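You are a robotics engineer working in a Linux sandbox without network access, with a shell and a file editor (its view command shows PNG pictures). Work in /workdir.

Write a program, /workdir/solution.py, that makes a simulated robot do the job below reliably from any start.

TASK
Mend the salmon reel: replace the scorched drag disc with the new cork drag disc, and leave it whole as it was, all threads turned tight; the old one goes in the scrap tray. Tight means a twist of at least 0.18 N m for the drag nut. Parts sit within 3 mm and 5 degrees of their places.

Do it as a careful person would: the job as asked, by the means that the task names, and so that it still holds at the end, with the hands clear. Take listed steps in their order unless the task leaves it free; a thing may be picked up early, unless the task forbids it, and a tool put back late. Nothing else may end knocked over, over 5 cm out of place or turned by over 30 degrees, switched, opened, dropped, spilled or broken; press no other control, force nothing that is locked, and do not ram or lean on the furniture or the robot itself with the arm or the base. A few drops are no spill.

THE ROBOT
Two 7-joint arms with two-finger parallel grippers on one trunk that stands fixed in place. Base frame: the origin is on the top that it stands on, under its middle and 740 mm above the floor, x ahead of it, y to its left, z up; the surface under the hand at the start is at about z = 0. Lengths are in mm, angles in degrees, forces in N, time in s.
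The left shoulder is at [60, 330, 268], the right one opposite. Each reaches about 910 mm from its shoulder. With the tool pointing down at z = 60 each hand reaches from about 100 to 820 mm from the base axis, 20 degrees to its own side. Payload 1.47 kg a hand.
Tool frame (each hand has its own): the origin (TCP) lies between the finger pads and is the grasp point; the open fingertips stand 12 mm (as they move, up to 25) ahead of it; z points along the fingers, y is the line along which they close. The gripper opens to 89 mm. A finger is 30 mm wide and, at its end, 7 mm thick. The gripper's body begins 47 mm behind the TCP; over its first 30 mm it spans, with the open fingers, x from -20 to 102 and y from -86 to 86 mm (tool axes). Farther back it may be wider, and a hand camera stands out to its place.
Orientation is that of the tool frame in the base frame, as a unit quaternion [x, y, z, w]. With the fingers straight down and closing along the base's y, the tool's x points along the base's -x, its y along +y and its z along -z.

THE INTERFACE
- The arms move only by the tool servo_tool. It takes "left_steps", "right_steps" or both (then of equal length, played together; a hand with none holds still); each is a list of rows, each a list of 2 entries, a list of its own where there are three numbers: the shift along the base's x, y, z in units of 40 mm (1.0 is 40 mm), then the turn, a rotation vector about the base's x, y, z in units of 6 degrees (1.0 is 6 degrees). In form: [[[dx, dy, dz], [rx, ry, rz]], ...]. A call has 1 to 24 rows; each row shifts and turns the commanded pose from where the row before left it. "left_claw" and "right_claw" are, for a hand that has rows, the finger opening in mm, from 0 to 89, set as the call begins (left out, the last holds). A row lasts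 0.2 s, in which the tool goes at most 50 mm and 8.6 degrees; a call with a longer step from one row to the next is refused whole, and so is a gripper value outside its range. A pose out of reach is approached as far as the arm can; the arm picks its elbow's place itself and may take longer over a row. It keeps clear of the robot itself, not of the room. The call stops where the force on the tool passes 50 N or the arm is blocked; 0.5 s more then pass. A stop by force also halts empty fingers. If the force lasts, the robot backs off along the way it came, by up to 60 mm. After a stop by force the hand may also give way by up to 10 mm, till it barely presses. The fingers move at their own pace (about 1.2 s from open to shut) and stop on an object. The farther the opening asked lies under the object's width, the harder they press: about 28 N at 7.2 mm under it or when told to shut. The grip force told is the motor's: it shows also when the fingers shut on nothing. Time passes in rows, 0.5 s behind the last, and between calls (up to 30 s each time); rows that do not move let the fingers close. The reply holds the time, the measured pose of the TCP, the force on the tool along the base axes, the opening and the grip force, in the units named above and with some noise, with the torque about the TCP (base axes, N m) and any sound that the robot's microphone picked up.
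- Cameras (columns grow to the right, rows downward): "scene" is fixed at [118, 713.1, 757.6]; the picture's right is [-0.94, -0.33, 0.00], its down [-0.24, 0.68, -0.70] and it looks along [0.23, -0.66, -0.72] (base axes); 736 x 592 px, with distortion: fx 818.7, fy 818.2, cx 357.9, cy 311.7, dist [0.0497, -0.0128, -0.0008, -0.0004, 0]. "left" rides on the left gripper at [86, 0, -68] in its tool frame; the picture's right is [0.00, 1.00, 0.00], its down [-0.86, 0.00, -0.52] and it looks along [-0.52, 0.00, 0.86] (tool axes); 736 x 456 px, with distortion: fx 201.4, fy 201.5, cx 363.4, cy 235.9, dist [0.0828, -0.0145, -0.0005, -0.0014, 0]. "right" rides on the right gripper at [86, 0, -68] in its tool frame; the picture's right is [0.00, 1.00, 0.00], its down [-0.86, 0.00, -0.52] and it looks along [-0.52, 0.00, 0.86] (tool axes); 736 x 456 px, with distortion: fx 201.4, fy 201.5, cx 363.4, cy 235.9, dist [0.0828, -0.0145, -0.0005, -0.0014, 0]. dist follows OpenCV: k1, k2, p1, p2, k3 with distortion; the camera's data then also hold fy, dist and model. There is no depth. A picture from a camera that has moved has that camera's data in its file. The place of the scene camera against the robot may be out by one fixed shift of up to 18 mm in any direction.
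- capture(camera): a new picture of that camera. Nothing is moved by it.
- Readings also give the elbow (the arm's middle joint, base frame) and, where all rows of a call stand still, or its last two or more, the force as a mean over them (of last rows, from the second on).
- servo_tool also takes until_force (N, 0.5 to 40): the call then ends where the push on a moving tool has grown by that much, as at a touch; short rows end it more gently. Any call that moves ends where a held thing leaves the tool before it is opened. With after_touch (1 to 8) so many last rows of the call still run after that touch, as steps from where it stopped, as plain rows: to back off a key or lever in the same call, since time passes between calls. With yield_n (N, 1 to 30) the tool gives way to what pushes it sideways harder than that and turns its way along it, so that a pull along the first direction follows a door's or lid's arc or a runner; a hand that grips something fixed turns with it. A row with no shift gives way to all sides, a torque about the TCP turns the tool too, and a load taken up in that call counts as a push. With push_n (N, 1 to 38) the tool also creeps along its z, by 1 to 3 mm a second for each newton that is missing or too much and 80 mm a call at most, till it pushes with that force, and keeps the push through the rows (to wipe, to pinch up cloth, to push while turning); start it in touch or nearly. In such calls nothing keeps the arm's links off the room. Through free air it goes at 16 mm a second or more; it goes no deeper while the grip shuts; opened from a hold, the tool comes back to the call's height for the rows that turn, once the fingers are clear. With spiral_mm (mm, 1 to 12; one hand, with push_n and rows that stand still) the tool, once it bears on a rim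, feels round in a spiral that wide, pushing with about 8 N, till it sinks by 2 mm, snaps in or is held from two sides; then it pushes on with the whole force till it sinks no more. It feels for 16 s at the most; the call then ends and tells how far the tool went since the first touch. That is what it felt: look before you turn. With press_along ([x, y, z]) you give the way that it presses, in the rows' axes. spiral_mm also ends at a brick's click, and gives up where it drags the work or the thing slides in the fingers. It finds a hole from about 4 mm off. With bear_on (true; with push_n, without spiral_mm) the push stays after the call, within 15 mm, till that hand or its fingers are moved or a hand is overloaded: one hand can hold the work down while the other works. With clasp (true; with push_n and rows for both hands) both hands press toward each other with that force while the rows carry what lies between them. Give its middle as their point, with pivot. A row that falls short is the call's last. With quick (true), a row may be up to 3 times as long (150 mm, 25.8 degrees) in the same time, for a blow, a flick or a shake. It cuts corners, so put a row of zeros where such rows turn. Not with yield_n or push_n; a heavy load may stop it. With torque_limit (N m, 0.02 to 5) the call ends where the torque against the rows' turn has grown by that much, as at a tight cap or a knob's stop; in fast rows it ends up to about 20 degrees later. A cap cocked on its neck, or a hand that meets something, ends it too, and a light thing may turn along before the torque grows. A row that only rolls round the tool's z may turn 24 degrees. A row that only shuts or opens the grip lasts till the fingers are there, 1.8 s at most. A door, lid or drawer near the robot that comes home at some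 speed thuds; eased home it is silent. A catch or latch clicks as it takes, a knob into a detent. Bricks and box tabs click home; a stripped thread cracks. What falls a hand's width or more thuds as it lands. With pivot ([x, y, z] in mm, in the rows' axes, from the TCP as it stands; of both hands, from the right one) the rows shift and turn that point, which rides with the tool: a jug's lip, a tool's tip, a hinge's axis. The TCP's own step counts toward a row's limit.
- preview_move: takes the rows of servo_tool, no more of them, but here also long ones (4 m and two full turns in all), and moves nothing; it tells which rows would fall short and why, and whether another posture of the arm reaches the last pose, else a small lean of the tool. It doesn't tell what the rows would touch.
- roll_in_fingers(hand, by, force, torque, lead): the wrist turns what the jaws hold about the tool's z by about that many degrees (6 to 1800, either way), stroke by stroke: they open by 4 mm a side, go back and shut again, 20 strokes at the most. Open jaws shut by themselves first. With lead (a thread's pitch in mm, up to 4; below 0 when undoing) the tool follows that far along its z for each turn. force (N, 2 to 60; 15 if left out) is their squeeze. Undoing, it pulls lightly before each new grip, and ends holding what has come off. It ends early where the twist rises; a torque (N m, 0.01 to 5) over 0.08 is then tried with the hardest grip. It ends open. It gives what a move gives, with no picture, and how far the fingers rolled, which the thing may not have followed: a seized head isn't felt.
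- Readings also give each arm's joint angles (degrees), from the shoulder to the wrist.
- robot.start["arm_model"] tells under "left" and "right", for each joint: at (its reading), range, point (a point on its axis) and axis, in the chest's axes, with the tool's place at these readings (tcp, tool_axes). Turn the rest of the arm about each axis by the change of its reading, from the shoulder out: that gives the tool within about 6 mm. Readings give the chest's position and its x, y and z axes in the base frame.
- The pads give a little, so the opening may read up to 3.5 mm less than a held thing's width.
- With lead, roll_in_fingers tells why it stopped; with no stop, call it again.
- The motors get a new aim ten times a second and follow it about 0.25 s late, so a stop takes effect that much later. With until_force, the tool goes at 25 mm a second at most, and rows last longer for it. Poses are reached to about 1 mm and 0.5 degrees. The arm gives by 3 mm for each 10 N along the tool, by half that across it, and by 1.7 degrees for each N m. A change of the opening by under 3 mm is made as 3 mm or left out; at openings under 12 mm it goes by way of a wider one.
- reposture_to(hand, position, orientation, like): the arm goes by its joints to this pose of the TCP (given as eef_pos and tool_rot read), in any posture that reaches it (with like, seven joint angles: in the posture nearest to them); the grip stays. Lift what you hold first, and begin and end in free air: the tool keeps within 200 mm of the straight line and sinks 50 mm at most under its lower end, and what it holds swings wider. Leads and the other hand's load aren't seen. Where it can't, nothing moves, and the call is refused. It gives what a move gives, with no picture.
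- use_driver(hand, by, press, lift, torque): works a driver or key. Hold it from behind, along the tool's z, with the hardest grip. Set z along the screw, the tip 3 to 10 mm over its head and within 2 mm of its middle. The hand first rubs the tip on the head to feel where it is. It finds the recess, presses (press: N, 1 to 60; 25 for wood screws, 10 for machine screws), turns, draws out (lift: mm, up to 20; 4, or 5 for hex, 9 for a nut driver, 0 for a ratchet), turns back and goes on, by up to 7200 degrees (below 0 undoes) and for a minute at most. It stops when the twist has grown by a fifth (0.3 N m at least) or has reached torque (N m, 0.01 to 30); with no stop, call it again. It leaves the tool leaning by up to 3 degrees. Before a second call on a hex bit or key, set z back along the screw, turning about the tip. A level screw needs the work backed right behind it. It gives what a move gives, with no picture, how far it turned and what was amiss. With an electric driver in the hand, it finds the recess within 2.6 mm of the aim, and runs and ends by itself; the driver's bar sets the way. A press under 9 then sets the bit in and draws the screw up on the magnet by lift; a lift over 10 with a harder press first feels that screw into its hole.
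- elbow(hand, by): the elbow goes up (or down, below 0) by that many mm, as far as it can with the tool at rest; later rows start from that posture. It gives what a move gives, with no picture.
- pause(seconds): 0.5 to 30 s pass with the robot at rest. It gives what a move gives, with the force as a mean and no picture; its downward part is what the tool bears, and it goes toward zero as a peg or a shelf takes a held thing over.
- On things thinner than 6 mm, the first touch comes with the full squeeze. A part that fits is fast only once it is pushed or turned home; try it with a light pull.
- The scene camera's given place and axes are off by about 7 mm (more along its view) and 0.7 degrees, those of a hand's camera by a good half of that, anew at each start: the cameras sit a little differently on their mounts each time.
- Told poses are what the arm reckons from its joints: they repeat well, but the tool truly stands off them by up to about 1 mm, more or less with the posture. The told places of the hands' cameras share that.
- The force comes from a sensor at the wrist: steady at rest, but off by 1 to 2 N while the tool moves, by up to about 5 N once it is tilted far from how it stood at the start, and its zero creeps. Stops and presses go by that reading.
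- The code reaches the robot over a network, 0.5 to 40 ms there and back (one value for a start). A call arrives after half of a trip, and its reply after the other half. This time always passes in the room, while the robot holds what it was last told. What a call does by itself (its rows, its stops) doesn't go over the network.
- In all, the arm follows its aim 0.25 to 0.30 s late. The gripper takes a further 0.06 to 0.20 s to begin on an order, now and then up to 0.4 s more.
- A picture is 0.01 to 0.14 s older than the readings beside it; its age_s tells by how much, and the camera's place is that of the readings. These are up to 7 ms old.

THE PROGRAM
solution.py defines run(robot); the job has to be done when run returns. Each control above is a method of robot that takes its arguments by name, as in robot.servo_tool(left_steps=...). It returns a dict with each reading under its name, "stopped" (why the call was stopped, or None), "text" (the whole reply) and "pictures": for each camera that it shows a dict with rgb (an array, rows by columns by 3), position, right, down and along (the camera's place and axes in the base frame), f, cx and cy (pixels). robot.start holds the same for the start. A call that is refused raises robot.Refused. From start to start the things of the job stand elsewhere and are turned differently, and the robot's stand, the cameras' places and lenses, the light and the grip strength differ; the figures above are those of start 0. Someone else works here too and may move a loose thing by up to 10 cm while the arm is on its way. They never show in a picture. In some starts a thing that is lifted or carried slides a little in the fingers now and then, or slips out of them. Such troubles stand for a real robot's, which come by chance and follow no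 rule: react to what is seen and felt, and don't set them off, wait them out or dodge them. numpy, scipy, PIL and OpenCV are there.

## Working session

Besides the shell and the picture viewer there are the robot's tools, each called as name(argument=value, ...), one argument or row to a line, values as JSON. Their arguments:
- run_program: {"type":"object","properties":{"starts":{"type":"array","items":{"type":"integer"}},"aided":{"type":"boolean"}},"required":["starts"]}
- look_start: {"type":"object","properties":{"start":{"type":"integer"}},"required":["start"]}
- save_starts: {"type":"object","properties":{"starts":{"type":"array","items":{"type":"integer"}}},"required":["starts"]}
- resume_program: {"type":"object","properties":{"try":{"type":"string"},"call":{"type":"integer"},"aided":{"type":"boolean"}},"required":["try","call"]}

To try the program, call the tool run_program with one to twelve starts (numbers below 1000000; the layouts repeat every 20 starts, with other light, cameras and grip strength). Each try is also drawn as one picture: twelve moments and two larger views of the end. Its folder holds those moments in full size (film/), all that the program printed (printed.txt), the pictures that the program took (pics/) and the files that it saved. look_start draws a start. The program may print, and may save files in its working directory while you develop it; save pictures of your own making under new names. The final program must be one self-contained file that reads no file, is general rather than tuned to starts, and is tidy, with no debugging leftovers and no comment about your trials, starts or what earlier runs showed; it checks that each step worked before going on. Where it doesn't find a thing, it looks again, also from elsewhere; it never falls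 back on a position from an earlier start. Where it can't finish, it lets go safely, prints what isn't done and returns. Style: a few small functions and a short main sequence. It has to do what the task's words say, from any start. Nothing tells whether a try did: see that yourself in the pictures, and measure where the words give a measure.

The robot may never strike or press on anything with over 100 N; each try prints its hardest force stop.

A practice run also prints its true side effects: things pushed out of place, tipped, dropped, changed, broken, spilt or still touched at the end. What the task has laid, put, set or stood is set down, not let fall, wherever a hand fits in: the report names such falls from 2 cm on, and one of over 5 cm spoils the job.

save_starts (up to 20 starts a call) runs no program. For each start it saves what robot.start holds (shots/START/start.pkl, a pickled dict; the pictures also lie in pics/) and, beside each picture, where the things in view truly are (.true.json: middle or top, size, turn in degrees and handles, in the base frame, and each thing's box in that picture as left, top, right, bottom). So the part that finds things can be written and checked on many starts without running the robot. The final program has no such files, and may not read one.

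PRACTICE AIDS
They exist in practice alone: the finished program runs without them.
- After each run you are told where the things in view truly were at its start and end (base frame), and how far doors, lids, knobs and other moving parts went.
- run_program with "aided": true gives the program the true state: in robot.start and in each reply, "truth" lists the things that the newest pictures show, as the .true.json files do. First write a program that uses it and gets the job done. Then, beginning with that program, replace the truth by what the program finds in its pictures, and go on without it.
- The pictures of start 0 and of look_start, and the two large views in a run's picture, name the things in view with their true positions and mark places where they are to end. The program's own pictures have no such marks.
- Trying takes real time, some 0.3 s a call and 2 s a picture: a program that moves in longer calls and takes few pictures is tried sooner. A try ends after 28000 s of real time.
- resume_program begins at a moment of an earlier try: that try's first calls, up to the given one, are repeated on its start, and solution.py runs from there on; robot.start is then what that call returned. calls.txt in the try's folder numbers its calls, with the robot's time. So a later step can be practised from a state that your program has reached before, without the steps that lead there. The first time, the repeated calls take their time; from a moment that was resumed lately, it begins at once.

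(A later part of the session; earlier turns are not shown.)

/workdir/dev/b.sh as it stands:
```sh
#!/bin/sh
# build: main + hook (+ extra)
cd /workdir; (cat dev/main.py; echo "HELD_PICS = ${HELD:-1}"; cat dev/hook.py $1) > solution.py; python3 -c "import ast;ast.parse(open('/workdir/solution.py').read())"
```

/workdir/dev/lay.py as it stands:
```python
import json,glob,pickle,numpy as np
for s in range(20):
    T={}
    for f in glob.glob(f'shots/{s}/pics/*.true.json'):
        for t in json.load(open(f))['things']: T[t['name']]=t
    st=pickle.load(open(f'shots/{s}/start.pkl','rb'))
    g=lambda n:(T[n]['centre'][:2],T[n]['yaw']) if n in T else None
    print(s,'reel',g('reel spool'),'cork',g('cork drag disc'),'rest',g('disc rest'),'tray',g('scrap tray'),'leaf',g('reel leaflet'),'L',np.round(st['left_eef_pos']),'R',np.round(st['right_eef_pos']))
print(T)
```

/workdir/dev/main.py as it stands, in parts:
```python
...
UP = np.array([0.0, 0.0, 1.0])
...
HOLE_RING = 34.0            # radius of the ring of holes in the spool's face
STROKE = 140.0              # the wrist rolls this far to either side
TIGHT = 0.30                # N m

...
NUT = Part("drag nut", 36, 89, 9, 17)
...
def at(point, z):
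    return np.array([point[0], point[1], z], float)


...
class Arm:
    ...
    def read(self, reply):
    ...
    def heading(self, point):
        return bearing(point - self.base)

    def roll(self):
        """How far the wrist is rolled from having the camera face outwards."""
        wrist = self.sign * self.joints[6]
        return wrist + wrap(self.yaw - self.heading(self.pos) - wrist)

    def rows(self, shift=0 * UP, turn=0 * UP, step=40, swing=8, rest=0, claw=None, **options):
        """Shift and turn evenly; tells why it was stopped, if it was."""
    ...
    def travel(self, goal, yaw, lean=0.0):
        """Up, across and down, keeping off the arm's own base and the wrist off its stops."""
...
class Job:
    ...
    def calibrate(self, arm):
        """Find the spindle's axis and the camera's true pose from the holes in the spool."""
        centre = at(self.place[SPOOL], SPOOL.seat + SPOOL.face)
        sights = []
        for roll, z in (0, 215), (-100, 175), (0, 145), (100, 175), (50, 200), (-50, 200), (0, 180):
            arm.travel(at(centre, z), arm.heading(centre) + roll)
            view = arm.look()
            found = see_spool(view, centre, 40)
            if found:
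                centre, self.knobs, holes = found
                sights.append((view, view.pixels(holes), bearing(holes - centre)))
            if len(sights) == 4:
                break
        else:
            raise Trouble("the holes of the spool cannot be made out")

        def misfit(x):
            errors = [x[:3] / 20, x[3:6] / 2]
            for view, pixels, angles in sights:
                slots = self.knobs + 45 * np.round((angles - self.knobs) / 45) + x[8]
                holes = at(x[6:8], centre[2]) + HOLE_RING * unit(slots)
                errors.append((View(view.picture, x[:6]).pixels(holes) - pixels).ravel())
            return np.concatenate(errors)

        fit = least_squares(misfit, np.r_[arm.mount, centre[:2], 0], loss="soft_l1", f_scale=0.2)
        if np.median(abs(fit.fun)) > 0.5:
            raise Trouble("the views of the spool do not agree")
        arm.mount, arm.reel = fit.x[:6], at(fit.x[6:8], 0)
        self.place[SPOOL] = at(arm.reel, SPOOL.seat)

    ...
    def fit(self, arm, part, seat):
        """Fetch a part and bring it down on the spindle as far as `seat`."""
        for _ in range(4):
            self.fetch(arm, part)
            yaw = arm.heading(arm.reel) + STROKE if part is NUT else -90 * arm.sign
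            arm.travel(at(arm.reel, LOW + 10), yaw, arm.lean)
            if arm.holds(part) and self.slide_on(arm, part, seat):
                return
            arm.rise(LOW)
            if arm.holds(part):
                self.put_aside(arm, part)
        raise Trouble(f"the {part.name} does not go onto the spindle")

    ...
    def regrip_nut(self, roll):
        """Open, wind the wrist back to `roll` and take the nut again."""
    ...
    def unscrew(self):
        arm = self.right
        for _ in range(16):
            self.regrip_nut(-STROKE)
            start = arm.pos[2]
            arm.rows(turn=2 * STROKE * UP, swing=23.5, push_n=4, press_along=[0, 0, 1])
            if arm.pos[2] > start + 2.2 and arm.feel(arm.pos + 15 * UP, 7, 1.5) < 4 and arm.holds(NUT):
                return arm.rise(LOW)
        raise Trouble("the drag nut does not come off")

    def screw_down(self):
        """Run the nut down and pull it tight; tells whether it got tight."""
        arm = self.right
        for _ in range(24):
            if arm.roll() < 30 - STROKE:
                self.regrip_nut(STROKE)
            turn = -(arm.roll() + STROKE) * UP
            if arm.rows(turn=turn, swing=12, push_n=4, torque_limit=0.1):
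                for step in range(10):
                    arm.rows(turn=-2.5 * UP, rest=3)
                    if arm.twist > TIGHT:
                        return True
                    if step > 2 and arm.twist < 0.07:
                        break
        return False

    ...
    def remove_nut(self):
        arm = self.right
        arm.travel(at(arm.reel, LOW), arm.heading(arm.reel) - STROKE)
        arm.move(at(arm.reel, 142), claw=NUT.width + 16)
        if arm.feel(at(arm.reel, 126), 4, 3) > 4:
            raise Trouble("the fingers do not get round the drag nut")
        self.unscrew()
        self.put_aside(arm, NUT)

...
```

```bash
cd /workdir; python3 - <<'E'
s=open('dev/main.py').read()
s=s.replace("STROKE = 140.0              # the wrist rolls this far to either side\n","ROLL_MIN, ROLL_MAX = -150.0, 25.0   # a stroke on the nut keeps the camera off the trunk\n")
s=s.replace("for roll, z in (0, 215), (-100, 175), (0, 145), (100, 175), (50, 200), (-50, 200), (0, 180):\n            arm.travel(at(centre, z), arm.heading(centre) + roll)",
"for roll, z in (60, 215), (145, 165), (60, 145), (-25, 165), (20, 200), (100, 200), (0, 180):\n            arm.travel(at(centre, z), arm.heading(centre) + roll * arm.sign)")
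s=s.replace("yaw = arm.heading(arm.reel) + STROKE if part is NUT else -90 * arm.sign","yaw = arm.heading(arm.reel) + ROLL_MAX if part is NUT else -90 * arm.sign")
s=s.replace("""        for _ in range(16):
            self.regrip_nut(-STROKE)
            start = arm.pos[2]
            arm.rows(turn=2 * STROKE * UP, swing=23.5""","""        for _ in range(24):
            self.regrip_nut(ROLL_MIN)
            start = arm.pos[2]
            arm.rows(turn=(ROLL_MAX - ROLL_MIN) * UP, swing=23.5""")
s=s.replace("""        for _ in range(24):
            if arm.roll() < 30 - STROKE:
                self.regrip_nut(STROKE)
            turn = -(arm.roll() + STROKE) * UP""","""        for _ in range(32):
            if arm.roll() < ROLL_MIN + 30:
                self.regrip_nut(ROLL_MAX)
            turn = (ROLL_MIN - arm.roll()) * UP""")
s=s.replace("arm.heading(arm.reel) - STROKE)","arm.heading(arm.reel) + ROLL_MIN)")
assert 'STROKE' not in s
open('dev/main.py','w').write(s)
E
dev/b.sh; python3 dev/lay.py
```

```text
0 reel ([260.0, 100.0], -90.0) cork ([279.0, 315.0], -116.0) rest ([279.0, 315.0], -116.0) tray ([330.0, -210.0], -90.0) leaf ([493.0, 119.0], -100.0) L [442. 423. 294.] R [386. -67. 366.]
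1 reel ([260.0, 100.0], -90.0) cork ([180.0, 285.0], -66.0) rest ([180.0, 285.0], -66.0) tray ([330.0, -210.0], -90.0) leaf ([538.0, 12.0], -102.0) L [395. 313. 320.] R [384. -76. 389.]
2 reel ([210.0, 50.0], -90.0) cork ([187.0, 292.0], -107.0) rest ([187.0, 292.0], -107.0) tray ([280.0, -260.0], -90.0) leaf ([487.0, 59.0], -90.0) L [387. 252. 290.] R [386. -69. 346.]
3 reel ([260.0, 0.0], -90.0) cork ([114.0, 107.0], -89.0) rest None tray ([330.0, -310.0], -90.0) leaf ([582.0, -9.0], -78.0) L [381.  92. 372.] R [ 392. -246.  307.]
4 reel ([160.0, -50.0], -90.0) cork ([118.0, 171.0], -122.0) rest None tray ([230.0, -360.0], -90.0) leaf ([446.0, -10.0], -81.0) L [462.  25. 320.] R [ 438. -449.  302.]
5 reel ([210.0, 50.0], -90.0) cork ([97.0, 211.0], -59.0) rest ([97.0, 211.0], -59.0) tray ([280.0, -260.0], -90.0) leaf ([520.0, 152.0], -95.0) L [353. 169. 363.] R [ 376. -110.  331.]
6 reel ([160.0, 50.0], -90.0) cork ([193.0, 204.0], -87.0) rest ([193.0, 204.0], -87.0) tray ([230.0, -260.0], -90.0) leaf ([485.0, -56.0], -99.0) L [400. 232. 291.] R [ 370. -127.  372.]
7 reel ([210.0, 0.0], -90.0) cork ([65.0, 188.0], -60.0) rest None tray ([280.0, -310.0], -90.0) leaf ([512.0, 48.0], -106.0) L [376. 110. 344.] R [ 399. -234.  339.]
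8 reel ([210.0, -50.0], -90.0) cork ([231.0, 158.0], -78.0) rest ([231.0, 158.0], -78.0) tray ([280.0, -360.0], -90.0) leaf ([477.0, 56.0], -81.0) L [462.  24. 320.] R [ 260. -677.  294.]
9 reel ([260.0, 0.0], -90.0) cork ([190.0, 267.0], -60.0) rest ([190.0, 267.0], -60.0) tray ([330.0, -310.0], -90.0) leaf ([541.0, 2.0], -83.0) L [378. 103. 290.] R [ 362. -151.  390.]
10 reel ([160.0, 150.0], -90.0) cork ([215.0, 408.0], -114.0) rest ([215.0, 408.0], -114.0) tray ([230.0, -160.0], -90.0) leaf ([479.0, 127.0], -80.0) L [307. 428. 397.] R [515.  20. 290.]
11 reel ([160.0, 150.0], -90.0) cork ([235.0, 441.0], -104.0) rest ([235.0, 441.0], -104.0) tray ([230.0, -160.0], -90.0) leaf ([399.0, 216.0], -89.0) L [352. 365. 371.] R [390.  38. 292.]
12 reel ([260.0, 0.0], -90.0) cork ([193.0, 263.0], -87.0) rest ([193.0, 263.0], -87.0) tray ([330.0, -310.0], -90.0) leaf ([565.0, 115.0], -101.0) L [352. 171. 324.] R [ 432. -165.  300.]
13 reel ([160.0, 0.0], -90.0) cork ([78.0, 217.0], -90.0) rest None tray ([230.0, -310.0], -90.0) leaf ([485.0, -104.0], -81.0) L [382.  86. 343.] R [ 352. -172.  332.]
14 reel ([160.0, 50.0], -90.0) cork ([134.0, 201.0], -86.0) rest ([134.0, 201.0], -86.0) tray ([230.0, -260.0], -90.0) leaf ([450.0, 134.0], -110.0) L [411. 268. 337.] R [384. -80. 387.]
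15 reel ([260.0, 0.0], -90.0) cork ([256.0, 280.0], -113.0) rest ([256.0, 280.0], -113.0) tray ([330.0, -310.0], -90.0) leaf ([545.0, -125.0], -97.0) L [360. 155. 337.] R [ 344. -186.  357.]
16 reel ([210.0, 50.0], -90.0) cork ([216.0, 323.0], -99.0) rest ([216.0, 323.0], -99.0) tray ([280.0, -260.0], -90.0) leaf ([528.0, -38.0], -86.0) L [378. 267. 355.] R [ 377. -104.  379.]
17 reel ([210.0, 0.0], -90.0) cork ([167.0, 272.0], -95.0) rest ([167.0, 272.0], -95.0) tray ([280.0, -310.0], -90.0) leaf ([514.0, 5.0], -103.0) L [368. 135. 366.] R [ 355. -166.  367.]
18 reel ([210.0, 0.0], -90.0) cork ([178.0, 285.0], -94.0) rest ([178.0, 285.0], -94.0) tray ([280.0, -310.0], -90.0) leaf ([431.0, 75.0], -83.0) L [357. 160. 348.] R [ 367. -138.  381.]
19 reel ([210.0, 150.0], -90.0) cork ([201.0, 325.0], -92.0) rest ([201.0, 325.0], -92.0) tray ([280.0, -160.0], -90.0) leaf ([524.0, 63.0], -88.0) L [331. 472. 393.] R [462.  29. 294.]
{'cork drag disc': {'name': 'cork drag disc', 'centre': [201.0, 325.0, 18.0], 'size': [46.0, 46.0, 9.0], 'yaw': -92.0, 'tilt': 0, 'foot_top_z': [13.0, 22.0], 'box': [259, 58, 290, 96]}, 'reel spool': {'name': 'reel spool', 'centre': [210.0, 150.0, 64.0], 'size': [112.0, 112.0, 47.0], 'yaw': -90.0, 'tilt': 0, 'foot_top_z': [41.0, 88.0], 'box': [86, 18, 195, 123]}, 'thrust collar': {'name': 'thrust collar', 'centre': [210.0, 150.0, 84.0], 'size': [22.0, 22.0, 9.0], 'yaw': -90.0, 'tilt': 0, 'foot_top_z': [80.0, 89.0], 'box': [125, 63, 141, 84]}, 'drag nut': {'name': 'drag nut', 'centre': [210.0, 150.0, 101.0], 'size': [36.0, 36.0, 23.0], 'yaw': -90.0, 'tilt': 0, 'foot_top_z': [89.0, 112.0], 'box': [90, 50, 135, 90]}, 'reel scrap': {'name': 'reel scrap', 'top': [280.0, -160.0, 4.0], 'size': [114.0, 84.0], 'yaw': -90.0}, 'reel leaflet': {'name': 'reel leaflet',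 'centre': [524.0, 63.0, 133.0], 'size': [420.0, 193.0, 265.0], 'yaw': -88.0, 'tilt': 0, 'foot_top_z': [0.0, 265.0], 'box': [-14, 196, 294, 358]}, 'scrap tray': {'name': 'scrap tray', 'centre': [280.0, -160.0, 11.0], 'size': [120.0, 90.0, 22.0], 'yaw': -90.0, 'tilt': 0, 'foot_top_z': [0.0, 22.0], 'box': [-35, 93, 67, 150]}, 'disc rest': {'name': 'disc rest', 'centre': [201.0, 325.0, 7.0], 'size': [70.0, 70.0, 13.0], 'yaw': -92.0, 'tilt': 0, 'foot_top_z': [0.0, 13.0], 'box': [251, 49, 302, 106]}}
```

run_program(
  starts=[11,4,7,2],
  aided=true,
)

```text
start 11: the program ran to its end; ended at 330 s after 250 calls; force stops 1, the hardest at 64 N; side effects: reel disc old was dropped, not set down; picture: runs/016_start11/film.png
truly, at the start (base frame, mm): cork drag disc middle [235.0, 441.0, 18.0], turned -104.0 degrees; reel spool middle [160.0, 150.0, 64.0], turned -90.0 degrees; thrust collar middle [160.0, 150.0, 84.0], turned -90.0 degrees; drag nut middle [160.0, 150.0, 101.0], turned -90.0 degrees; reel scrap top [230.0, -160.0, 4.0], turned -90.0 degrees; reel leaflet middle [399.0, 216.0, 133.0], turned -89.0 degrees; scrap tray middle [230.0, -160.0, 11.0], turned -90.0 degrees; disc rest middle [235.0, 441.0, 7.0], turned -104.0 degrees
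truly, at the end (base frame, mm): cork drag disc middle [235.0, 441.0, 18.0], turned -104.0 degrees; reel spool middle [293.0, -51.0, 30.0], turned -118.0 degrees; thrust collar middle [400.0, -403.0, 5.0], turned -90.0 degrees; drag nut middle [345.0, -219.0, 12.0], turned 13.0 degrees; scorched drag disc middle [269.0, 149.0, 5.0], turned -154.0 degrees; reel scrap top [230.0, -160.0, 4.0], turned -90.0 degrees; reel leaflet middle [401.0, 216.0, 133.0], turned -88.0 degrees; scrap tray middle [230.0, -160.0, 11.0], turned -90.0 degrees
238   309 l remove_spool/feel                  [350.6  24.9 389.9] e[-0.1  0.4] f[ 0.4  0.2 -0.6] t-0.07 w60.1 j[31, -30, -14, 151, 95, 70, -34] the force on the tool changed by as much
239   310 l remove_spool/_move2/move           [350.3  28.1 389.5] e[-0.1  0.4] f[ 0.4  0.1 -1. ] t-0.08 w60.1 j[31, -30, -14, 152, 94, 71, -34] 
240   311 l remove_spool/close_on/grip         [350.3  28.2 389.4] e[-0.1  0.4] f[ 0.5  0.6 -1. ] t-0.09 w45.9 j[31, -30, -14, 152, 94, 71, -34] 
241   313 l remove_spool/feel                  [350.5  43.  390.5] e[-0.1  0.4] f[ 0.3  0.  -0.9] t-0.05 w45.9 j[30, -31, -16, 152, 92, 72, -33] 
242   314 l remove_spool/_move2/move           [350.  133.2 389.6] e[0.1 0.4] f[ 0.4  0.1 -0.9] t-0.07 w45.9 j[22, -34, -28, 153, 76, 84, -30] 
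243   318 l remove_spool/_move2/move           [350.3 133.3 389.4] e[-0.1  0.3] f[ 0.1 -0.4 -0.4] t-0.01 w45.9 j[10, -25, 18, 113, 8, 91, 26] 
244   322 r remove_spool/_move2/move           [350.1 -51.5 389.6] e[-0.1  0. ] f[ 0.  -0.1 -2.1] t-0.01 w27.9 j[13, -15, 26, 105, 7, 89, 38] 
245   324 r remove_spool/travel                [349.7 -51.  389.9] e[55.4  0.1] f[-0.6  0.  -1.7] t-0.01 w27.9 j[20, -14, 20, 104, 5, 89, -16] 
246   325 r travel/_move2/move                 [252.4  46.9 393.3] e[70.2 -4.5] f[-3.4 -2.8 -5. ] t-0.04 w27.9 j[28, -15, 28, 104, 10, 85, -15] the force on the tool passed its limit a
      > stops so far: 1, the hardest at 64 N
Stopped: the right hand does not get to [160. 150. 390.]. Not done: take off the spool; put the scorched disc in the tray; fit the cork disc; put back the spool; put back the thrust collar; screw the drag nut tight.
247   326 l withdraw/feel                      [353.  145.1 392.7] e[-1.2 -1.8] f[ 1.2  0.2 -1. ] t-0.05 w45.9 j[10, -29, 13, 117, 11, 87, 21] the force on the tool changed by as much
      > stops so far: 1, the hardest at 64 N
248   327 l withdraw/let_go/grip               [353.1 145.1 392.7] e[-1.2 -1.8] f[ 0.5 -0.3 -0.6] t-0.02 w58.0 j[10, -29, 13, 117, 11, 87, 21] 
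      > stops so far: 1, the hardest at 64 N
249   329 r withdraw/feel                      [254.9  47.1 379. ] e[70.4 -4.5] f[-0.2  0.  -2.8] t-0.04 w27.9 j[28, -16, 28, 107, 10, 83, -16] the force on the tool changed by as much
      > stops so far: 1, the hardest at 64 N
250   330 r withdraw/let_go/grip               [255.1  47.5 379.3] e[70.4 -4.6] f[-0.6 -1.6 -1.3] t0.0 w39.7 j[28, -15, 28, 107, 10, 83, -16] 
      > heard: thud
      > stops so far: 1, the hardest at 64 N

start 4: the program ran to its end; ended at 371 s after 275 calls; force stops 0; side effects: none; picture: runs/016_start4/film.png
truly, at the start (base frame, mm): cork drag disc middle [118.0, 171.0, 18.0], turned -122.0 degrees; reel spool middle [160.0, -50.0, 64.0], turned -90.0 degrees; drag nut middle [160.0, -50.0, 101.0], turned -90.0 degrees; reel leaflet middle [446.0, -10.0, 133.0], turned -81.0 degrees; scrap tray middle [230.0, -360.0, 11.0], turned -90.0 degrees
truly, at the end (base frame, mm): 
  369.8] e[ 0.3 -0. ] f[ 0.1 -0.1 -0.2] t0.0 w39.6 j[-53, -18, 5, 112, 2, 86, -49] 
264   351 r travel/_move2/move                 [ 319.7 -608.9  369.5] e[-0.2  0.3] f[0.1 0.  0. ] t0.01 w39.6 j[-53, -18, 5, 112, 1, 86, -48] 
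265   352 l scrap_old_disc/travel              [350.7 132.9 390.2] e[-49.3  -0.4] f[-0.6  0.3  0.6] t-0.02 w46.0 j[25, -24, 6, 113, 3, 90, -18] 
266   354 l travel/_move2/move                 [158.9 -48.9 390. ] e[-89.5   0. ] f[-0.2  0.5  0.6] t-0.02 w46.0 j[42, -18, 27, 106, 8, 90, -22] 
267 PIC scrap_old_disc/travel/_move2
      TRUTH reel spool [ 263. -526.   24.] yaw -90.0 tilt 0
      TRUTH scorched drag disc [159. -50. 370.] yaw 90.0 tilt 179
268   355 l scrap_old_disc/travel/lift_elbow   [159.2 -48.5 390.1] e[-89.4   0. ] f[-0.2  0.2  0.8] t-0.01 w46.0 j[42, -18, 27, 106, 8, 90, -22] 
      > left hand out of reach, approached as far as the arm can: row 1
269   357 l travel/_move2/move                 [159.8 -49.8 200.1] e[-90.4   0. ] f[-0.8 -0.3  1.2] t-0.04 w46.0 j[43, -15, 31, 135, 9, 58, -22] 
270 PIC scrap_old_disc/travel/_move2
      TRUTH scorched drag disc [160. -50. 180.] yaw 89.0 tilt 179
271   358 l travel/_move2/move                 [ 195.6 -207.4  200.7] e[-83.2  -7.7] f[-0.3  0.1  0.7] t-0.01 w46.0 j[44, 14, 34, 109, -10, 52, -1] 
      > left hand out of reach, approached as far as the arm can: row 5 (row 5: the arm would meet the other arm; short by 37.0 mm and 2.0 degrees)
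Stopped: the left hand does not get to [ 230. -359.  200.]. Not done: put the scorched disc in the tray; fit the cork disc; put back the spool; put back the thrust collar; screw the drag nut tight.
272   364 l withdraw/feel                      [ 195.9 -206.6  106.5] e[-83.2  -7.6] f[-0.1 -0.1  0.4] t-0.01 w46.0 j[47, 22, 30, 115, -17, 39, 4] 
273   369 l withdraw/feel                      [ 196.1 -207.    25.7] e[-83.2  -7.6] f[-0.7  0.1  1. ] t-0.01 w46.0 j[51, 32, 24, 116, -24, 29, 9] the force on the tool changed by as much
274   370 l withdraw/let_go/grip               [ 196.1 -206.9   25.6] e[-83.2  -7.6] f[-0.5  0.   0.6] t0.0 w58.0 j[51, 32, 24, 116, -24, 29, 9] 
275   371 l rise/_move2/move                   [ 195.7 -206.9  194.1] e[-83.2  -7.7] f[-0.1  0.6  0.9] t-0.02 w58.0 j[44, 15, 34, 109, -10, 51, -1] 
      > left hand out of reach, approached as far as the arm can: row 5 (row 5: the arm would meet the other arm; short by 27.0 mm and 0.0 degrees)
The left hand is not clear: the left hand does not get to [ 196. -207.  260.]

start 7: the program ran to its end; ended at 460 s after 370 calls; force stops 0; side effects: none; picture: runs/016_start7/film.png
truly, at the start (base frame, mm): cork drag disc middle [65.0, 188.0, 18.0], turned -60.0 degrees; reel spool middle [210.0, 0.0, 64.0], turned -90.0 degrees; thrust collar middle [210.0, 0.0, 84.0], turned -90.0 degrees; drag nut middle [210.0, 0.0, 101.0], turned -90.0 degrees; reel scrap top [280.0, -310.0, 4.0], turned -90.0 degrees; reel leaflet middle [512.0, 48.0, 133.0], turned -106.0 degrees; scrap tray middle [280.0, -310.0, 11.0], turned -90.0 degrees
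truly, at the end (base frame, mm): 
  443 l travel/_move2/move                 [250.7  20.5 370. ] e[0.1 0.3] f[-0.1  0.1 -0.3] t0.01 w70.6 j[46, -22, 9, 115, 4, 87, 55] 
353   444 l new/search/look                    [250.7  20.6 370. ] e[0.1 0.3] f[-0.2  0.1 -0.3] t0.01 w70.6 j[46, -22, 9, 115, 4, 87, 55] 
354 PIC new/search/look
355   446 l travel/_move2/move                 [294.  262.4 370.2] e[-3.8 -0.6] f[-0.1  0.  -0.1] t0.0 w70.6 j[40, -47, -13, 130, -10, 95, 26] 
356   448 l travel/_move2/move                 [330.  449.3 369.9] e[-0.5  0.2] f[-0.1  0.1 -0.3] t0.01 w70.6 j[35, -47, -34, 123, -25, 98, 6] 
357   449 l search/travel/lift_elbow           [330.6 449.3 369.6] e[-0.3  0.2] f[ 0.   0.1 -0.1] t0.0 w70.6 j[-2, -36, -14, 124, -9, 91, -14] 
      > left hand out of reach, approached as far as the arm can: row 1
358   450 l travel/_move2/move                 [330.1 450.2 370.9] e[ 0.1 -0.1] f[-0.1  0.1 -0.2] t0.0 w70.6 j[-2, -36, -14, 124, -8, 91, -14] 
359   451 l new/search/look                    [330.1 450.1 370.8] e[ 0.1 -0.1] f[-0.1  0.1 -0.2] t0.0 w70.6 j[-2, -36, -14, 124, -8, 91, -14] 
360 PIC new/search/look
361   452 l travel/_move2/move                 [273.  311.2 369.9] e[ 5.3 -0.1] f[-0.3 -0.2 -0.2] t-0.01 w70.6 j[-1, -50, 3, 133, 2, 98, 7] 
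362   454 l travel/_move2/move                 [230.8 219.4 371.4] e[0.1 0.1] f[-0.1  0.1 -0.2] t0.0 w70.6 j[4, -55, 14, 133, 11, 101, 14] 
363   454 l travel/_move2/move                 [230.1 220.6 370.4] e[0.1 0.2] f[ 0.   0.1 -0.2] t0.0 w70.6 j[4, -55, 13, 133, 11, 101, 14] 
364   455 l new/search/look                    [230.1 220.6 370.4] e[0.2 0.2] f[ 0.   0.1 -0.1] t0.0 w70.6 j[4, -55, 13, 133, 11, 101, 14] 
365 PIC new/search/look
366   458 l travel/_move2/move                 [249.6 -99.5 370.3] e[-0.5 -0.3] f[-0.3  0.2 -0.2] t0.0 w70.6 j[-18, -8, 79, 95, 7, 87, 60] 
367   459 l search/travel/lift_elbow           [249.6 -99.5 370.4] e[-0.3 -0.3] f[-0.1  0.1 -0.1] t0.0 w70.6 j[-18, -8, 79, 95, 7, 87, 60] 
      > left hand out of reach, approached as far as the arm can: row 1
368   459 l travel/_move2/move                 [249.8 -99.8 369.2] e[0.1 0.1] f[-0.2  0.2 -0.1] t0.0 w70.6 j[-18, -8, 78, 95, 8, 86, 60] 
369   460 l new/search/look                    [249.9 -99.8 369.3] e[0.1 0.1] f[-0.1  0.2 -0.1] t0.0 w70.6 j[-18, -8, 78, 95, 8, 86, 60] 
370 PIC new/search/look
Stopped: the cork disc is nowhere to be seen. Not done: fit the cork disc; put back the spool; put back the thrust collar; screw the drag nut tight.

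start 2: the program ran to its end; ended at 694 s after 521 calls; force stops 0; side effects: none; picture: runs/016_start2/film.png
truly, at the start (base frame, mm): cork drag disc middle [187.0, 292.0, 18.0], turned -107.0 degrees; reel spool middle [210.0, 50.0, 64.0], turned -90.0 degrees; thrust collar middle [210.0, 50.0, 84.0], turned -90.0 degrees; drag nut middle [210.0, 50.0, 101.0], turned -90.0 degrees; reel scrap top [280.0, -260.0, 4.0], turned -90.0 degrees; reel leaflet middle [487.0, 59.0, 133.0], turned -90.0 degrees; disc rest middle [187.0, 292.0, 7.0], turned -107.0 degrees; scrap tray middle [280.0, -260.0, 11.0], turned -90.0 degrees
truly, at the end (base frame, mm): cork drag disc middle [210.0, 50.0, 37.0], turned -180.0 degrees; reel spool middle [210.0, 50.0, 65.0], turned -90.0 degrees; drag nut middle [210.0, 50.0, 101.0], turned 32.0 degrees; scorched drag disc middle [281.0, -258.0, 9.0], turned 89.0 degrees; reel scrap top [280.0, -260.0, 4.0], turned -90.0 degrees; reel leaflet middle [487.0, 59.0, 133.0], turned -90.0 degrees; disc rest middle [187.0, 292.0, 7.0], turned -107.0 degrees; scrap tray middle [280.0, -260.0, 11.0], turned -90.0 degrees
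35, -3, 34, 138, 2, 44, -27] 
506   674 r refit_nut/screw_down               [210.   49.9 124.8] e[-81.8   0. ] f[-0.8 -1.1  3.1] t0.04 w35.0 j[28, -4, 40, 139, 4, 44, 148] 
507   675 r screw_down/regrip_nut/grip         [209.8  50.  123.6] e[-81.9   0. ] f[-0.1 -0.1 -0.2] t0.02 w49.8 j[28, -4, 40, 139, 3, 44, 148] 
508   677 r refit_nut/screw_down/regrip_nut    [209.7  50.3 123.5] e[93.6  0.1] f[-0.2 -0.3 -0.2] t0.01 w49.8 j[35, -3, 33, 139, 2, 44, -27] 
509   678 r screw_down/regrip_nut/lift_elbow   [209.4  50.5 123.6] e[93.5  0.1] f[-0.1 -0.3 -0.1] t0.0 w49.8 j[35, -3, 33, 139, 2, 44, -27] 
      > right hand out of reach, approached as far as the arm can: row 1
510   679 r regrip_nut/_move2/move             [210.5  49.4 124.8] e[93.6 -0.2] f[-0.2 -0.2  0. ] t0.0 w49.8 j[35, -4, 33, 139, 3, 44, -28] 
511   680 r regrip_nut/close_on/grip           [210.   49.8 124.9] e[93.5 -0.2] f[ 0.5 -0.5  0.1] t-0.02 w35.3 j[35, -3, 33, 139, 3, 44, -28] 
512   682 r refit_nut/screw_down               [209.9  49.7 124.8] e[52.5 -0.2] f[-0.6  0.1  0. ] t-0.12 w35.0 j[34, -4, 35, 139, 3, 44, 14] the torque grew by the amount asked; the
513   683 r refit_nut/screw_down               [209.9  49.7 124.8] e[50.6 -0.2] f[ 0.4 -1.1  0.3] t-0.02 w35.0 j[34, -4, 35, 139, 3, 44, 15] 
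514   684 r refit_nut/screw_down               [209.9  49.7 124.8] e[48.4 -0.2] f[-0.1 -0.6  0.1] t0.22 w35.0 j[34, -4, 35, 139, 3, 44, 18] 
515   686 r refit_nut/screw_down               [209.9  49.7 124.8] e[45.5 -0.2] f[-0.8 -0.2  0.6] t0.33 w35.0 j[33, -4, 35, 139, 3, 44, 20] 
516   687 r nut_top/let_go/grip                [209.9  49.7 124.8] e[45.5 -0.2] f[-0.3 -0.2 -0.2] t0.01 w49.8 j[33, -4, 35, 139, 3, 44, 20] 
517   688 r nut_top/_move2/move                [209.8  50.8 155.4] e[45.5 -0.2] f[-0.1  0.   0.4] t0.01 w49.8 j[34, -8, 34, 137, 6, 49, 18] 
518   689 r new/nut_top/grip                   [209.9  50.7 155.1] e[45.5 -0.2] f[ 0.  -0.2  0. ] t0.01 w13.7 j[34, -8, 34, 137, 6, 49, 18] 
519   692 r new/nut_top/feel                   [209.7  49.8 137.2] e[45.5 -0.2] f[0.  0.  0.5] t0.01 w13.7 j[34, -5, 35, 138, 4, 46, 20] the force on the tool changed by as much
520   693 r rise/_move2/move                   [209.   50.1 165.1] e[45.5 -0.2] f[ 0.   0.  -0.2] t0.01 w13.7 j[34, -9, 34, 136, 6, 51, 18] 
   == nut_top 112.23637566535481
The reel is mended.
521   694 r rise/_move2/move                   [209.6  49.9 259.9] e[45.5 -0.2] f[-0.1 -0.3 -0.2] t0.0 w13.7 j[34, -16, 31, 125, 9, 68, 15]
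```

```bash
cd /workdir; grep -nE '==|PIC|TRUTH|would meet|heard' runs/016_start7/printed.txt | grep -v 'PIC.*_move2' | cut -c1-200 | tail -60; ls runs/016_start7/*.pkl | tail -20
```

```text
38:   == search ('spool', array([212.4,  -9.4,  41. ]))
45: 33 PIC new/calibrate/look
51: 38 PIC new/calibrate/look
55: 42 PIC new/calibrate/look
60: 47 PIC new/calibrate/look
65: 52 PIC new/calibrate/look
66:   == calibrate ([-3.42, -0.44, 7.98, -0.24, 0.04, 0.02], [210.63, 0.33, 0.0], np.float64(90.29137513026936))
79: 63 PIC new/calibrate/look
85: 68 PIC new/calibrate/look
89: 72 PIC new/calibrate/look
94: 77 PIC new/calibrate/look
95:   == calibrate ([-2.02, -2.71, -0.37, -0.5, -0.13, 0.15], [210.51, -0.27, 0.0], np.float64(90.16085123211782))
101: 83 PIC new/search/look
105: 87 PIC new/search/look
106:   == search ('scrap tray', array([ 279.1, -308.8,    0. ]))
115: 94 PIC new/survey/look
116:   == survey {'spool': array([ 309.1, -468.8,    0. ]), 'drag nut': array([ 408.1, -483.8,    0. ]), 'thrust collar': array([ 246.1, -546.8,    0. ])}
217:      TRUTH drag nut [210.   0. 147.] yaw 28.0 tilt 0
220:      TRUTH drag nut [ 309. -237.  148.] yaw 27.0 tilt 0
223:      TRUTH drag nut [ 408. -485.  148.] yaw 27.0 tilt 0
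244:      TRUTH thrust collar [210.   0. 142.] yaw -90.0 tilt 0
245:      TRUTH drag nut [ 410. -484.   12.] yaw 27.0 tilt 0
248:      TRUTH thrust collar [ 252. -233.  141.] yaw -77.0 tilt 0
251:      TRUTH thrust collar [ 271. -374.  143.] yaw -90.0 tilt 0
254:      TRUTH thrust collar [ 247. -546.  142.] yaw -90.0 tilt 0
270:223 PIC remove_spool/look
271:      TRUTH thrust collar [ 246. -547.    5.] yaw -90.0 tilt 0
284:      TRUTH reel spool [351. -51. 359.] yaw -179.0 tilt 0
306:      TRUTH reel spool [211.   0. 360.] yaw -89.0 tilt 0
311:      TRUTH reel spool [210.   0. 144.] yaw -89.0 tilt 0
314:      TRUTH reel spool [ 253. -201.  144.] yaw -80.0 tilt 0
317:      TRUTH reel spool [ 279. -323.  144.] yaw -88.0 tilt 1
320:      TRUTH reel spool [ 310. -469.  144.] yaw -89.0 tilt 1
325:      TRUTH reel spool [ 309. -469.  134.] yaw -89.0 tilt 0
337:      TRUTH reel spool [ 310. -468.   24.] yaw -89.0 tilt 0
338:      TRUTH scorched drag disc [210.   0. 368.] yaw 89.0 tilt 179
343:      TRUTH scorched drag disc [211.  -1. 180.] yaw 89.0 tilt 180
346:      TRUTH scorched drag disc [ 280. -312.  179.] yaw 104.0 tilt 173
352:286 PIC scrap_old_disc/look
358:292 PIC scrap_old_disc/look
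359:      TRUTH scorched drag disc [ 281. -310.    9.] yaw 104.0 tilt 180
367:300 PIC new/search/look
371:304 PIC new/search/look
372:   == search ('cork disc', array([ 65.9, 188.9,  13. ]))
378:310 PIC new/locate/look
381:313 PIC new/locate/look
382:   == locate ('cork disc', np.True_, array([ 65.7, 187.9,  13. ]))
389:      TRUTH cork drag disc [ 66. 188. 146.] yaw -60.0 tilt 0
392:      TRUTH cork drag disc [ 66. 189. 156.] yaw -60.0 tilt 0
395:      TRUTH cork drag disc [211.   8. 155.] yaw -62.0 tilt 1
406:   == slide_on ('cork disc', False, array([-0.8, -1.4, -1.9]))
414:      > heard: thud
416:340 PIC new/locate/look
417:   == locate ('cork disc', False, array([ 65.7, 187.9,  13. ]))
422:345 PIC new/search/look
426:349 PIC new/search/look
431:354 PIC new/search/look
438:360 PIC new/search/look
443:365 PIC new/search/look
449:370 PIC new/search/look
runs/016_start7/279_l_travel.pkl
runs/016_start7/281_l_travel.pkl
runs/016_start7/284_l_travel.pkl
runs/016_start7/286_l_scrap_old_disc.pkl
runs/016_start7/292_l_scrap_old_disc.pkl
runs/016_start7/300_l_search.pkl
runs/016_start7/304_l_search.pkl
runs/016_start7/310_l_locate.pkl
runs/016_start7/313_l_locate.pkl
runs/016_start7/319_l_rise.pkl
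runs/016_start7/321_l_rise.pkl
runs/016_start7/323_l_travel.pkl
runs/016_start7/326_l_travel.pkl
runs/016_start7/340_l_locate.pkl
runs/016_start7/345_l_search.pkl
runs/016_start7/349_l_search.pkl
runs/016_start7/354_l_search.pkl
runs/016_start7/360_l_search.pkl
runs/016_start7/365_l_search.pkl
runs/016_start7/370_l_search.pkl
```

```bash
cd /workdir; grep -vE 'PIC|approached as far as the arm can: row 1$' runs/016_start2/printed.txt | sed -n '85,135p' | cut -c1-200; grep -nE '==' runs/016_start2/printed.txt
```

```text
 90   109 r travel/_move2/move                 [ 289.8 -299.8  369.8] e[-0.5 -0.3] f[-0.1 -0.2  0. ] t0.01 w88.9 j[10, -47, -1, 132, -1, 95, 9] 
 91   110 r new/search/look                    [ 289.8 -299.8  369.9] e[-0.3 -0.3] f[-0.2  0.1 -0.2] t0.0 w88.9 j[10, -47, -1, 132, -1, 95, 9] 
   == search ('scrap tray', array([ 280.3, -258.4,    0. ]))
 93   112 r travel/_move2/move                 [ 320.  -509.1  369.7] e[0.3 0.3] f[ 0.2  0.2 -0.4] t0.0 w88.9 j[5, -36, -27, 121, -15, 92, -18] 
 94   113 r stand_by/travel/lift_elbow         [ 319.8 -508.8  369.7] e[0.3 0.3] f[-0.1 -0.1 -0.2] t0.0 w88.9 j[-1, -34, -23, 121, -13, 91, -21] 
 95   114 r travel/_move2/move                 [ 320.5 -507.4  369.7] e[-0.2 -0. ] f[ 0.1  0.8 -0.1] t0.0 w88.9 j[-1, -34, -23, 122, -13, 91, -20] 
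 96   114 r new/survey/look                    [ 320.3 -507.7  370.5] e[-0.2 -0.2] f[ 0.   0.1 -0.2] t0.01 w88.9 j[-1, -34, -23, 122, -12, 91, -20] 
   == survey {'spool': array([ 325.3, -421.4,    0. ]), 'drag nut': array([ 388.3, -343.4,    0. ]), 'thrust collar': array([ 388.3, -499.4,    0. ])}
 98   116 r travel/_move2/move                 [ 284.3 -329.6  369.9] e[-24.6   0.3] f[ 0.1 -0.1 -0.3] t0.01 w88.9 j[-5, -48, 3, 132, 2, 97, 22] 
 99   118 r travel/_move2/move                 [ 257.5 -189.5  370.7] e[-35.5   0.1] f[ 0.2  0.  -0.4] t0.0 w88.9 j[-5, -51, 22, 129, 17, 99, 47] 
100   119 r remove_nut/travel/lift_elbow       [ 257.5 -189.8  370.4] e[-35.5   0.1] f[ 0.   0.  -0.3] t0.01 w88.9 j[14, -46, 12, 130, 9, 96, 58] 
101   121 r travel/_move2/move                 [210.   51.3 371.2] e[-81.6  -0.2] f[ 0.  -0.2 -0.2] t0.01 w88.9 j[-5, -28, 56, 105, 23, 92, 129] 
102   122 r remove_nut/travel/lift_elbow       [210.4  50.5 371.3] e[-81.5  -0.4] f[ 0.1 -0.1 -0.2] t0.02 w88.9 j[13, -20, 45, 106, 13, 88, 138] 
103   124 r travel/_move2/move                 [209.1  50.1 164.9] e[-81.4  -0.1] f[-0.1  0.  -0.2] t0.0 w88.9 j[12, -12, 55, 135, 13, 52, 140] 
104   125 r remove_nut/_move2/move             [210.   50.1 141.6] e[-81.5  -0.1] f[-0.1  0.  -0.1] t0.02 w52.1 j[11, -8, 57, 137, 10, 48, 142] 
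105   127 r remove_nut/feel                    [209.3  49.9 125.8] e[-81.4  -0.1] f[ 0.2  0.  -0.1] t0.01 w52.1 j[10, -6, 58, 138, 7, 45, 145] 
106   128 r unscrew/regrip_nut/grip            [209.3  49.9 125.7] e[-81.4  -0.1] f[ 0.1  0.1 -0.1] t0.01 w48.6 j[10, -6, 58, 138, 7, 45, 145] 
107   129 r remove_nut/unscrew/regrip_nut      [209.3  49.9 125.7] e[-81.4  -0.1] f[-0.1  0.1 -0.1] t0.01 w48.6 j[10, -6, 58, 138, 7, 45, 145] 
108   130 r unscrew/regrip_nut/lift_elbow      [209.3  49.9 125.7] e[-81.4  -0.1] f[-0.1 -0.1  0. ] t0.01 w48.6 j[10, -6, 58, 138, 7, 45, 145] 
109   131 r regrip_nut/_move2/move             [209.3  49.9 125.7] e[-81.4  -0.1] f[-0.1  0.  -0.1] t0.01 w48.6 j[10, -6, 58, 138, 7, 45, 145] 
110   132 r regrip_nut/close_on/grip           [209.6  49.9 126. ] e[-81.4   0.2] f[ 0.5 -0.6  0.4] t0.05 w35.7 j[10, -6, 58, 139, 7, 44, 145] 
111   134 r remove_nut/unscrew                 [210.   50.1 126.5] e[93.4  0.2] f[ 0.3  0.9 -3.1] t0.02 w35.7 j[24, -4, 44, 138, 4, 45, -28] 
112   136 r unscrew/regrip_nut/grip            [209.9  50.  127.6] e[93.4  0.2] f[-0.1  0.2 -0.3] t0.01 w50.2 j[24, -4, 44, 138, 4, 45, -28] 
113   138 r remove_nut/unscrew/regrip_nut      [209.4  50.4 127.8] e[-81.6   0.2] f[-0.1  0.1 -0.2] t0.01 w50.2 j[15, -6, 54, 139, 6, 44, 146] 
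114   139 r unscrew/regrip_nut/lift_elbow      [209.9  50.  127.6] e[-81.5   0.1] f[ 0.   0.1 -0.1] t0.01 w50.2 j[15, -6, 54, 139, 6, 44, 145] 
115   139 r regrip_nut/_move2/move             [210.3  50.2 125.3] e[-81.5  -0.1] f[-0.1  0.  -0.2] t0.0 w50.2 j[14, -5, 54, 138, 5, 45, 146] 
116   141 r regrip_nut/close_on/grip           [209.8  51.  125.4] e[-81.5   0. ] f[ 2.   1.9 -0.4] t-0.01 w35.0 j[15, -5, 54, 138, 5, 44, 146] 
117   143 r remove_nut/unscrew                 [209.9  49.1 126. ] e[93.7  0.2] f[ 1.4 -2.2 -5.7] t-0.01 w35.0 j[27, -4, 41, 138, 4, 45, -28] 
118   145 r unscrew/regrip_nut/grip            [209.9  49.1 125.9] e[94.1  0.2] f[ 0.1  0.2 -0.2] t0.01 w49.8 j[27, -4, 41, 138, 4, 45, -29] 
119   147 r remove_nut/unscrew/regrip_nut      [209.8  50.3 128.3] e[-82.5  -0. ] f[-0.1  0.1 -0.2] t0.0 w49.8 j[17, -5, 51, 138, 5, 45, 147] 
120   148 r unscrew/regrip_nut/lift_elbow      [209.7  50.4 128.2] e[-82.1  -0. ] f[-0.1  0.  -0.2] t0.0 w49.8 j[17, -5, 51, 138, 5, 45, 147] 
121   149 r regrip_nut/_move2/move             [209.3  49.5 125.9] e[-81.7   0.4] f[-0.1 -0.1 -0.3] t0.01 w49.8 j[18, -5, 51, 139, 6, 44, 146] 
122   150 r regrip_nut/close_on/grip           [209.7  49.8 125.7] e[-81.7   0.3] f[2.6 0.7 0.1] t0.01 w35.3 j[18, -5, 51, 139, 6, 44, 146] 
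123   153 r remove_nut/unscrew                 [209.6  50.1 126.6] e[93.6  0.2] f[ 2.6  2.1 -4.1] t-0.02 w35.3 j[29, -4, 40, 138, 3, 45, -27] 
124   154 r unscrew/regrip_nut/grip            [209.6  50.1 126.5] e[93.6  0.2] f[ 0.   0.2 -0.2] t0.01 w50.2 j[29, -4, 40, 138, 3, 45, -27] 
125   156 r remove_nut/unscrew/regrip_nut      [209.7  50.  128.2] e[-81.6   0.2] f[ 0.   0.4 -0.2] t0.01 w50.2 j[20, -5, 48, 138, 5, 45, 146] 
126   157 r unscrew/regrip_nut/lift_elbow      [209.6  50.  128. ] e[-81.2   0.2] f[ 0.   0.3 -0.2] t0.0 w50.2 j[20, -5, 48, 138, 5, 45, 146] 
127   158 r regrip_nut/_move2/move             [209.5  50.1 124.8] e[-81.8  -0.1] f[-0.1  0.3 -0.1] t0.01 w50.2 j[20, -4, 48, 138, 5, 45, 147] 
128   160 r regrip_nut/close_on/grip           [210.   50.3 125. ] e[-81.8  -0.1] f[1.8 0.3 0.2] t-0.02 w35.7 j[20, -4, 48, 138, 5, 45, 147] 
129   162 r remove_nut/unscrew                 [209.7  49.9 125.6] e[93.3 -0.1] f[ 2.2  0.3 -5.6] t-0.02 w35.7 j[30, -4, 39, 139, 3, 44, -27] 
130   164 r unscrew/regrip_nut/grip            [209.7  49.9 125.7] e[93.4 -0.1] f[ 0.   0.  -0.1] t0.0 w50.2 j[30, -4, 39, 139, 3, 44, -27] 
131   166 r remove_nut/unscrew/regrip_nut      [209.1  50.  127.4] e[-82.   0.] f[-0.1  0.3 -0.2] t0.0 w50.2 j[22, -4, 46, 138, 5, 45, 147] 
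132   167 r unscrew/regrip_nut/lift_elbow      [209.1  50.1 127.4] e[-81.8   0. ] f[-0.1  0.2 -0.3] t0.0 w50.2 j[22, -4, 46, 138, 5, 45, 146] 
133   167 r regrip_nut/_move2/move             [209.9  49.8 125.3] e[-81.2  -0.1] f[-0.1  0.3 -0.3] t0.02 w50.2 j[22, -4, 46, 139, 4, 44, 147] 
134   169 r regrip_nut/close_on/grip           [209.9  49.7 125.4] e[-81.2  -0.1] f[-0.3 -0.3 -0.1] t0.01 w36.1 j[22, -4, 46, 139, 4, 44, 147] 
135   171 r remove_nut/unscrew                 [209.9  50.2 126. ] e[93.9 -0.1] f[-0.2  0.9 -3. ] t-0.02 w36.1 j[32, -4, 36, 138, 4, 44, -28] 
136   172 r unscrew/regrip_nut/grip            [209.9  50.3 127.1] e[93.9 -0.1] f[-0.2  0.1 -0.3] t0.01 w50.5 j[32, -4, 36, 138, 4, 45, -28] 
137   174 r remove_nut/unscrew/regrip_nut      [209.9  50.1 126.8] e[-81.9  -0.2] f[ 0.1  0.1 -0.3] t0.02 w50.5 j[24, -4, 45, 138, 4, 45, 148] 
138   175 r unscrew/regrip_nut/lift_elbow      [210.   50.1 126.8] e[-81.6  -0.1] f[-0.1  0.1 -0.2] t0.01 w50.5 j[24, -4, 45, 138, 4, 45, 147] 
139   176 r regrip_nut/_move2/move             [209.6  50.  125.6] e[-81.6   0.2] f[ 0.   0.  -0.3] t0.02 w50.5 j[24, -4, 45, 139, 4, 44, 147] 
140   178 r regrip_nut/close_on/grip           [209.8  50.1 125.8] e[-81.6   0.2] f[ 0.7  0.2 -0.2] t0.0 w36.1 j[24, -4, 45, 139, 4, 44, 147] 
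46:   == search ('spool', array([216.9,  51.2,  41. ]))
68:   == calibrate ([1.31, 3.07, 3.34, -0.51, -0.1, -0.03], [209.82, 50.0, 0.0], np.float64(89.5358173320832))
101:   == calibrate ([-2.88, 2.42, -4.51, -0.01, 0.37, 0.32], [209.62, 50.11, 0.0], np.float64(89.77621501811801))
112:   == search ('scrap tray', array([ 280.3, -258.4,    0. ]))
119:   == survey {'spool': array([ 325.3, -421.4,    0. ]), 'drag nut': array([ 388.3, -343.4,    0. ]), 'thrust collar': array([ 388.3, -499.4,    0. ])}
375:   == search ('cork disc', array([185.5, 291.8,  13. ]))
384:   == locate ('cork disc', np.True_, array([187.1, 291.4,  13. ]))
406:   == slide_on ('cork disc', True, array([-0. , -0.2,  0.1]))
421:   == locate ('spool', np.True_, array([ 325.4, -422.1,    0. ]))
448:   == slide_on ('spool', True, array([-0.1,  0.1, -0.1]))
465:   == locate ('thrust collar', np.True_, array([ 388.2, -499.7,    0. ]))
497:   == slide_on ('thrust collar', True, array([ 0.4,  0.5, -0.2]))
511:   == locate ('drag nut', np.True_, array([ 390.1, -340.6,    0. ]))
543:   == slide_on ('drag nut', True, array([ 0.3,  0.1, -0.2]))
637:   == nut_top 112.23637566535481
```

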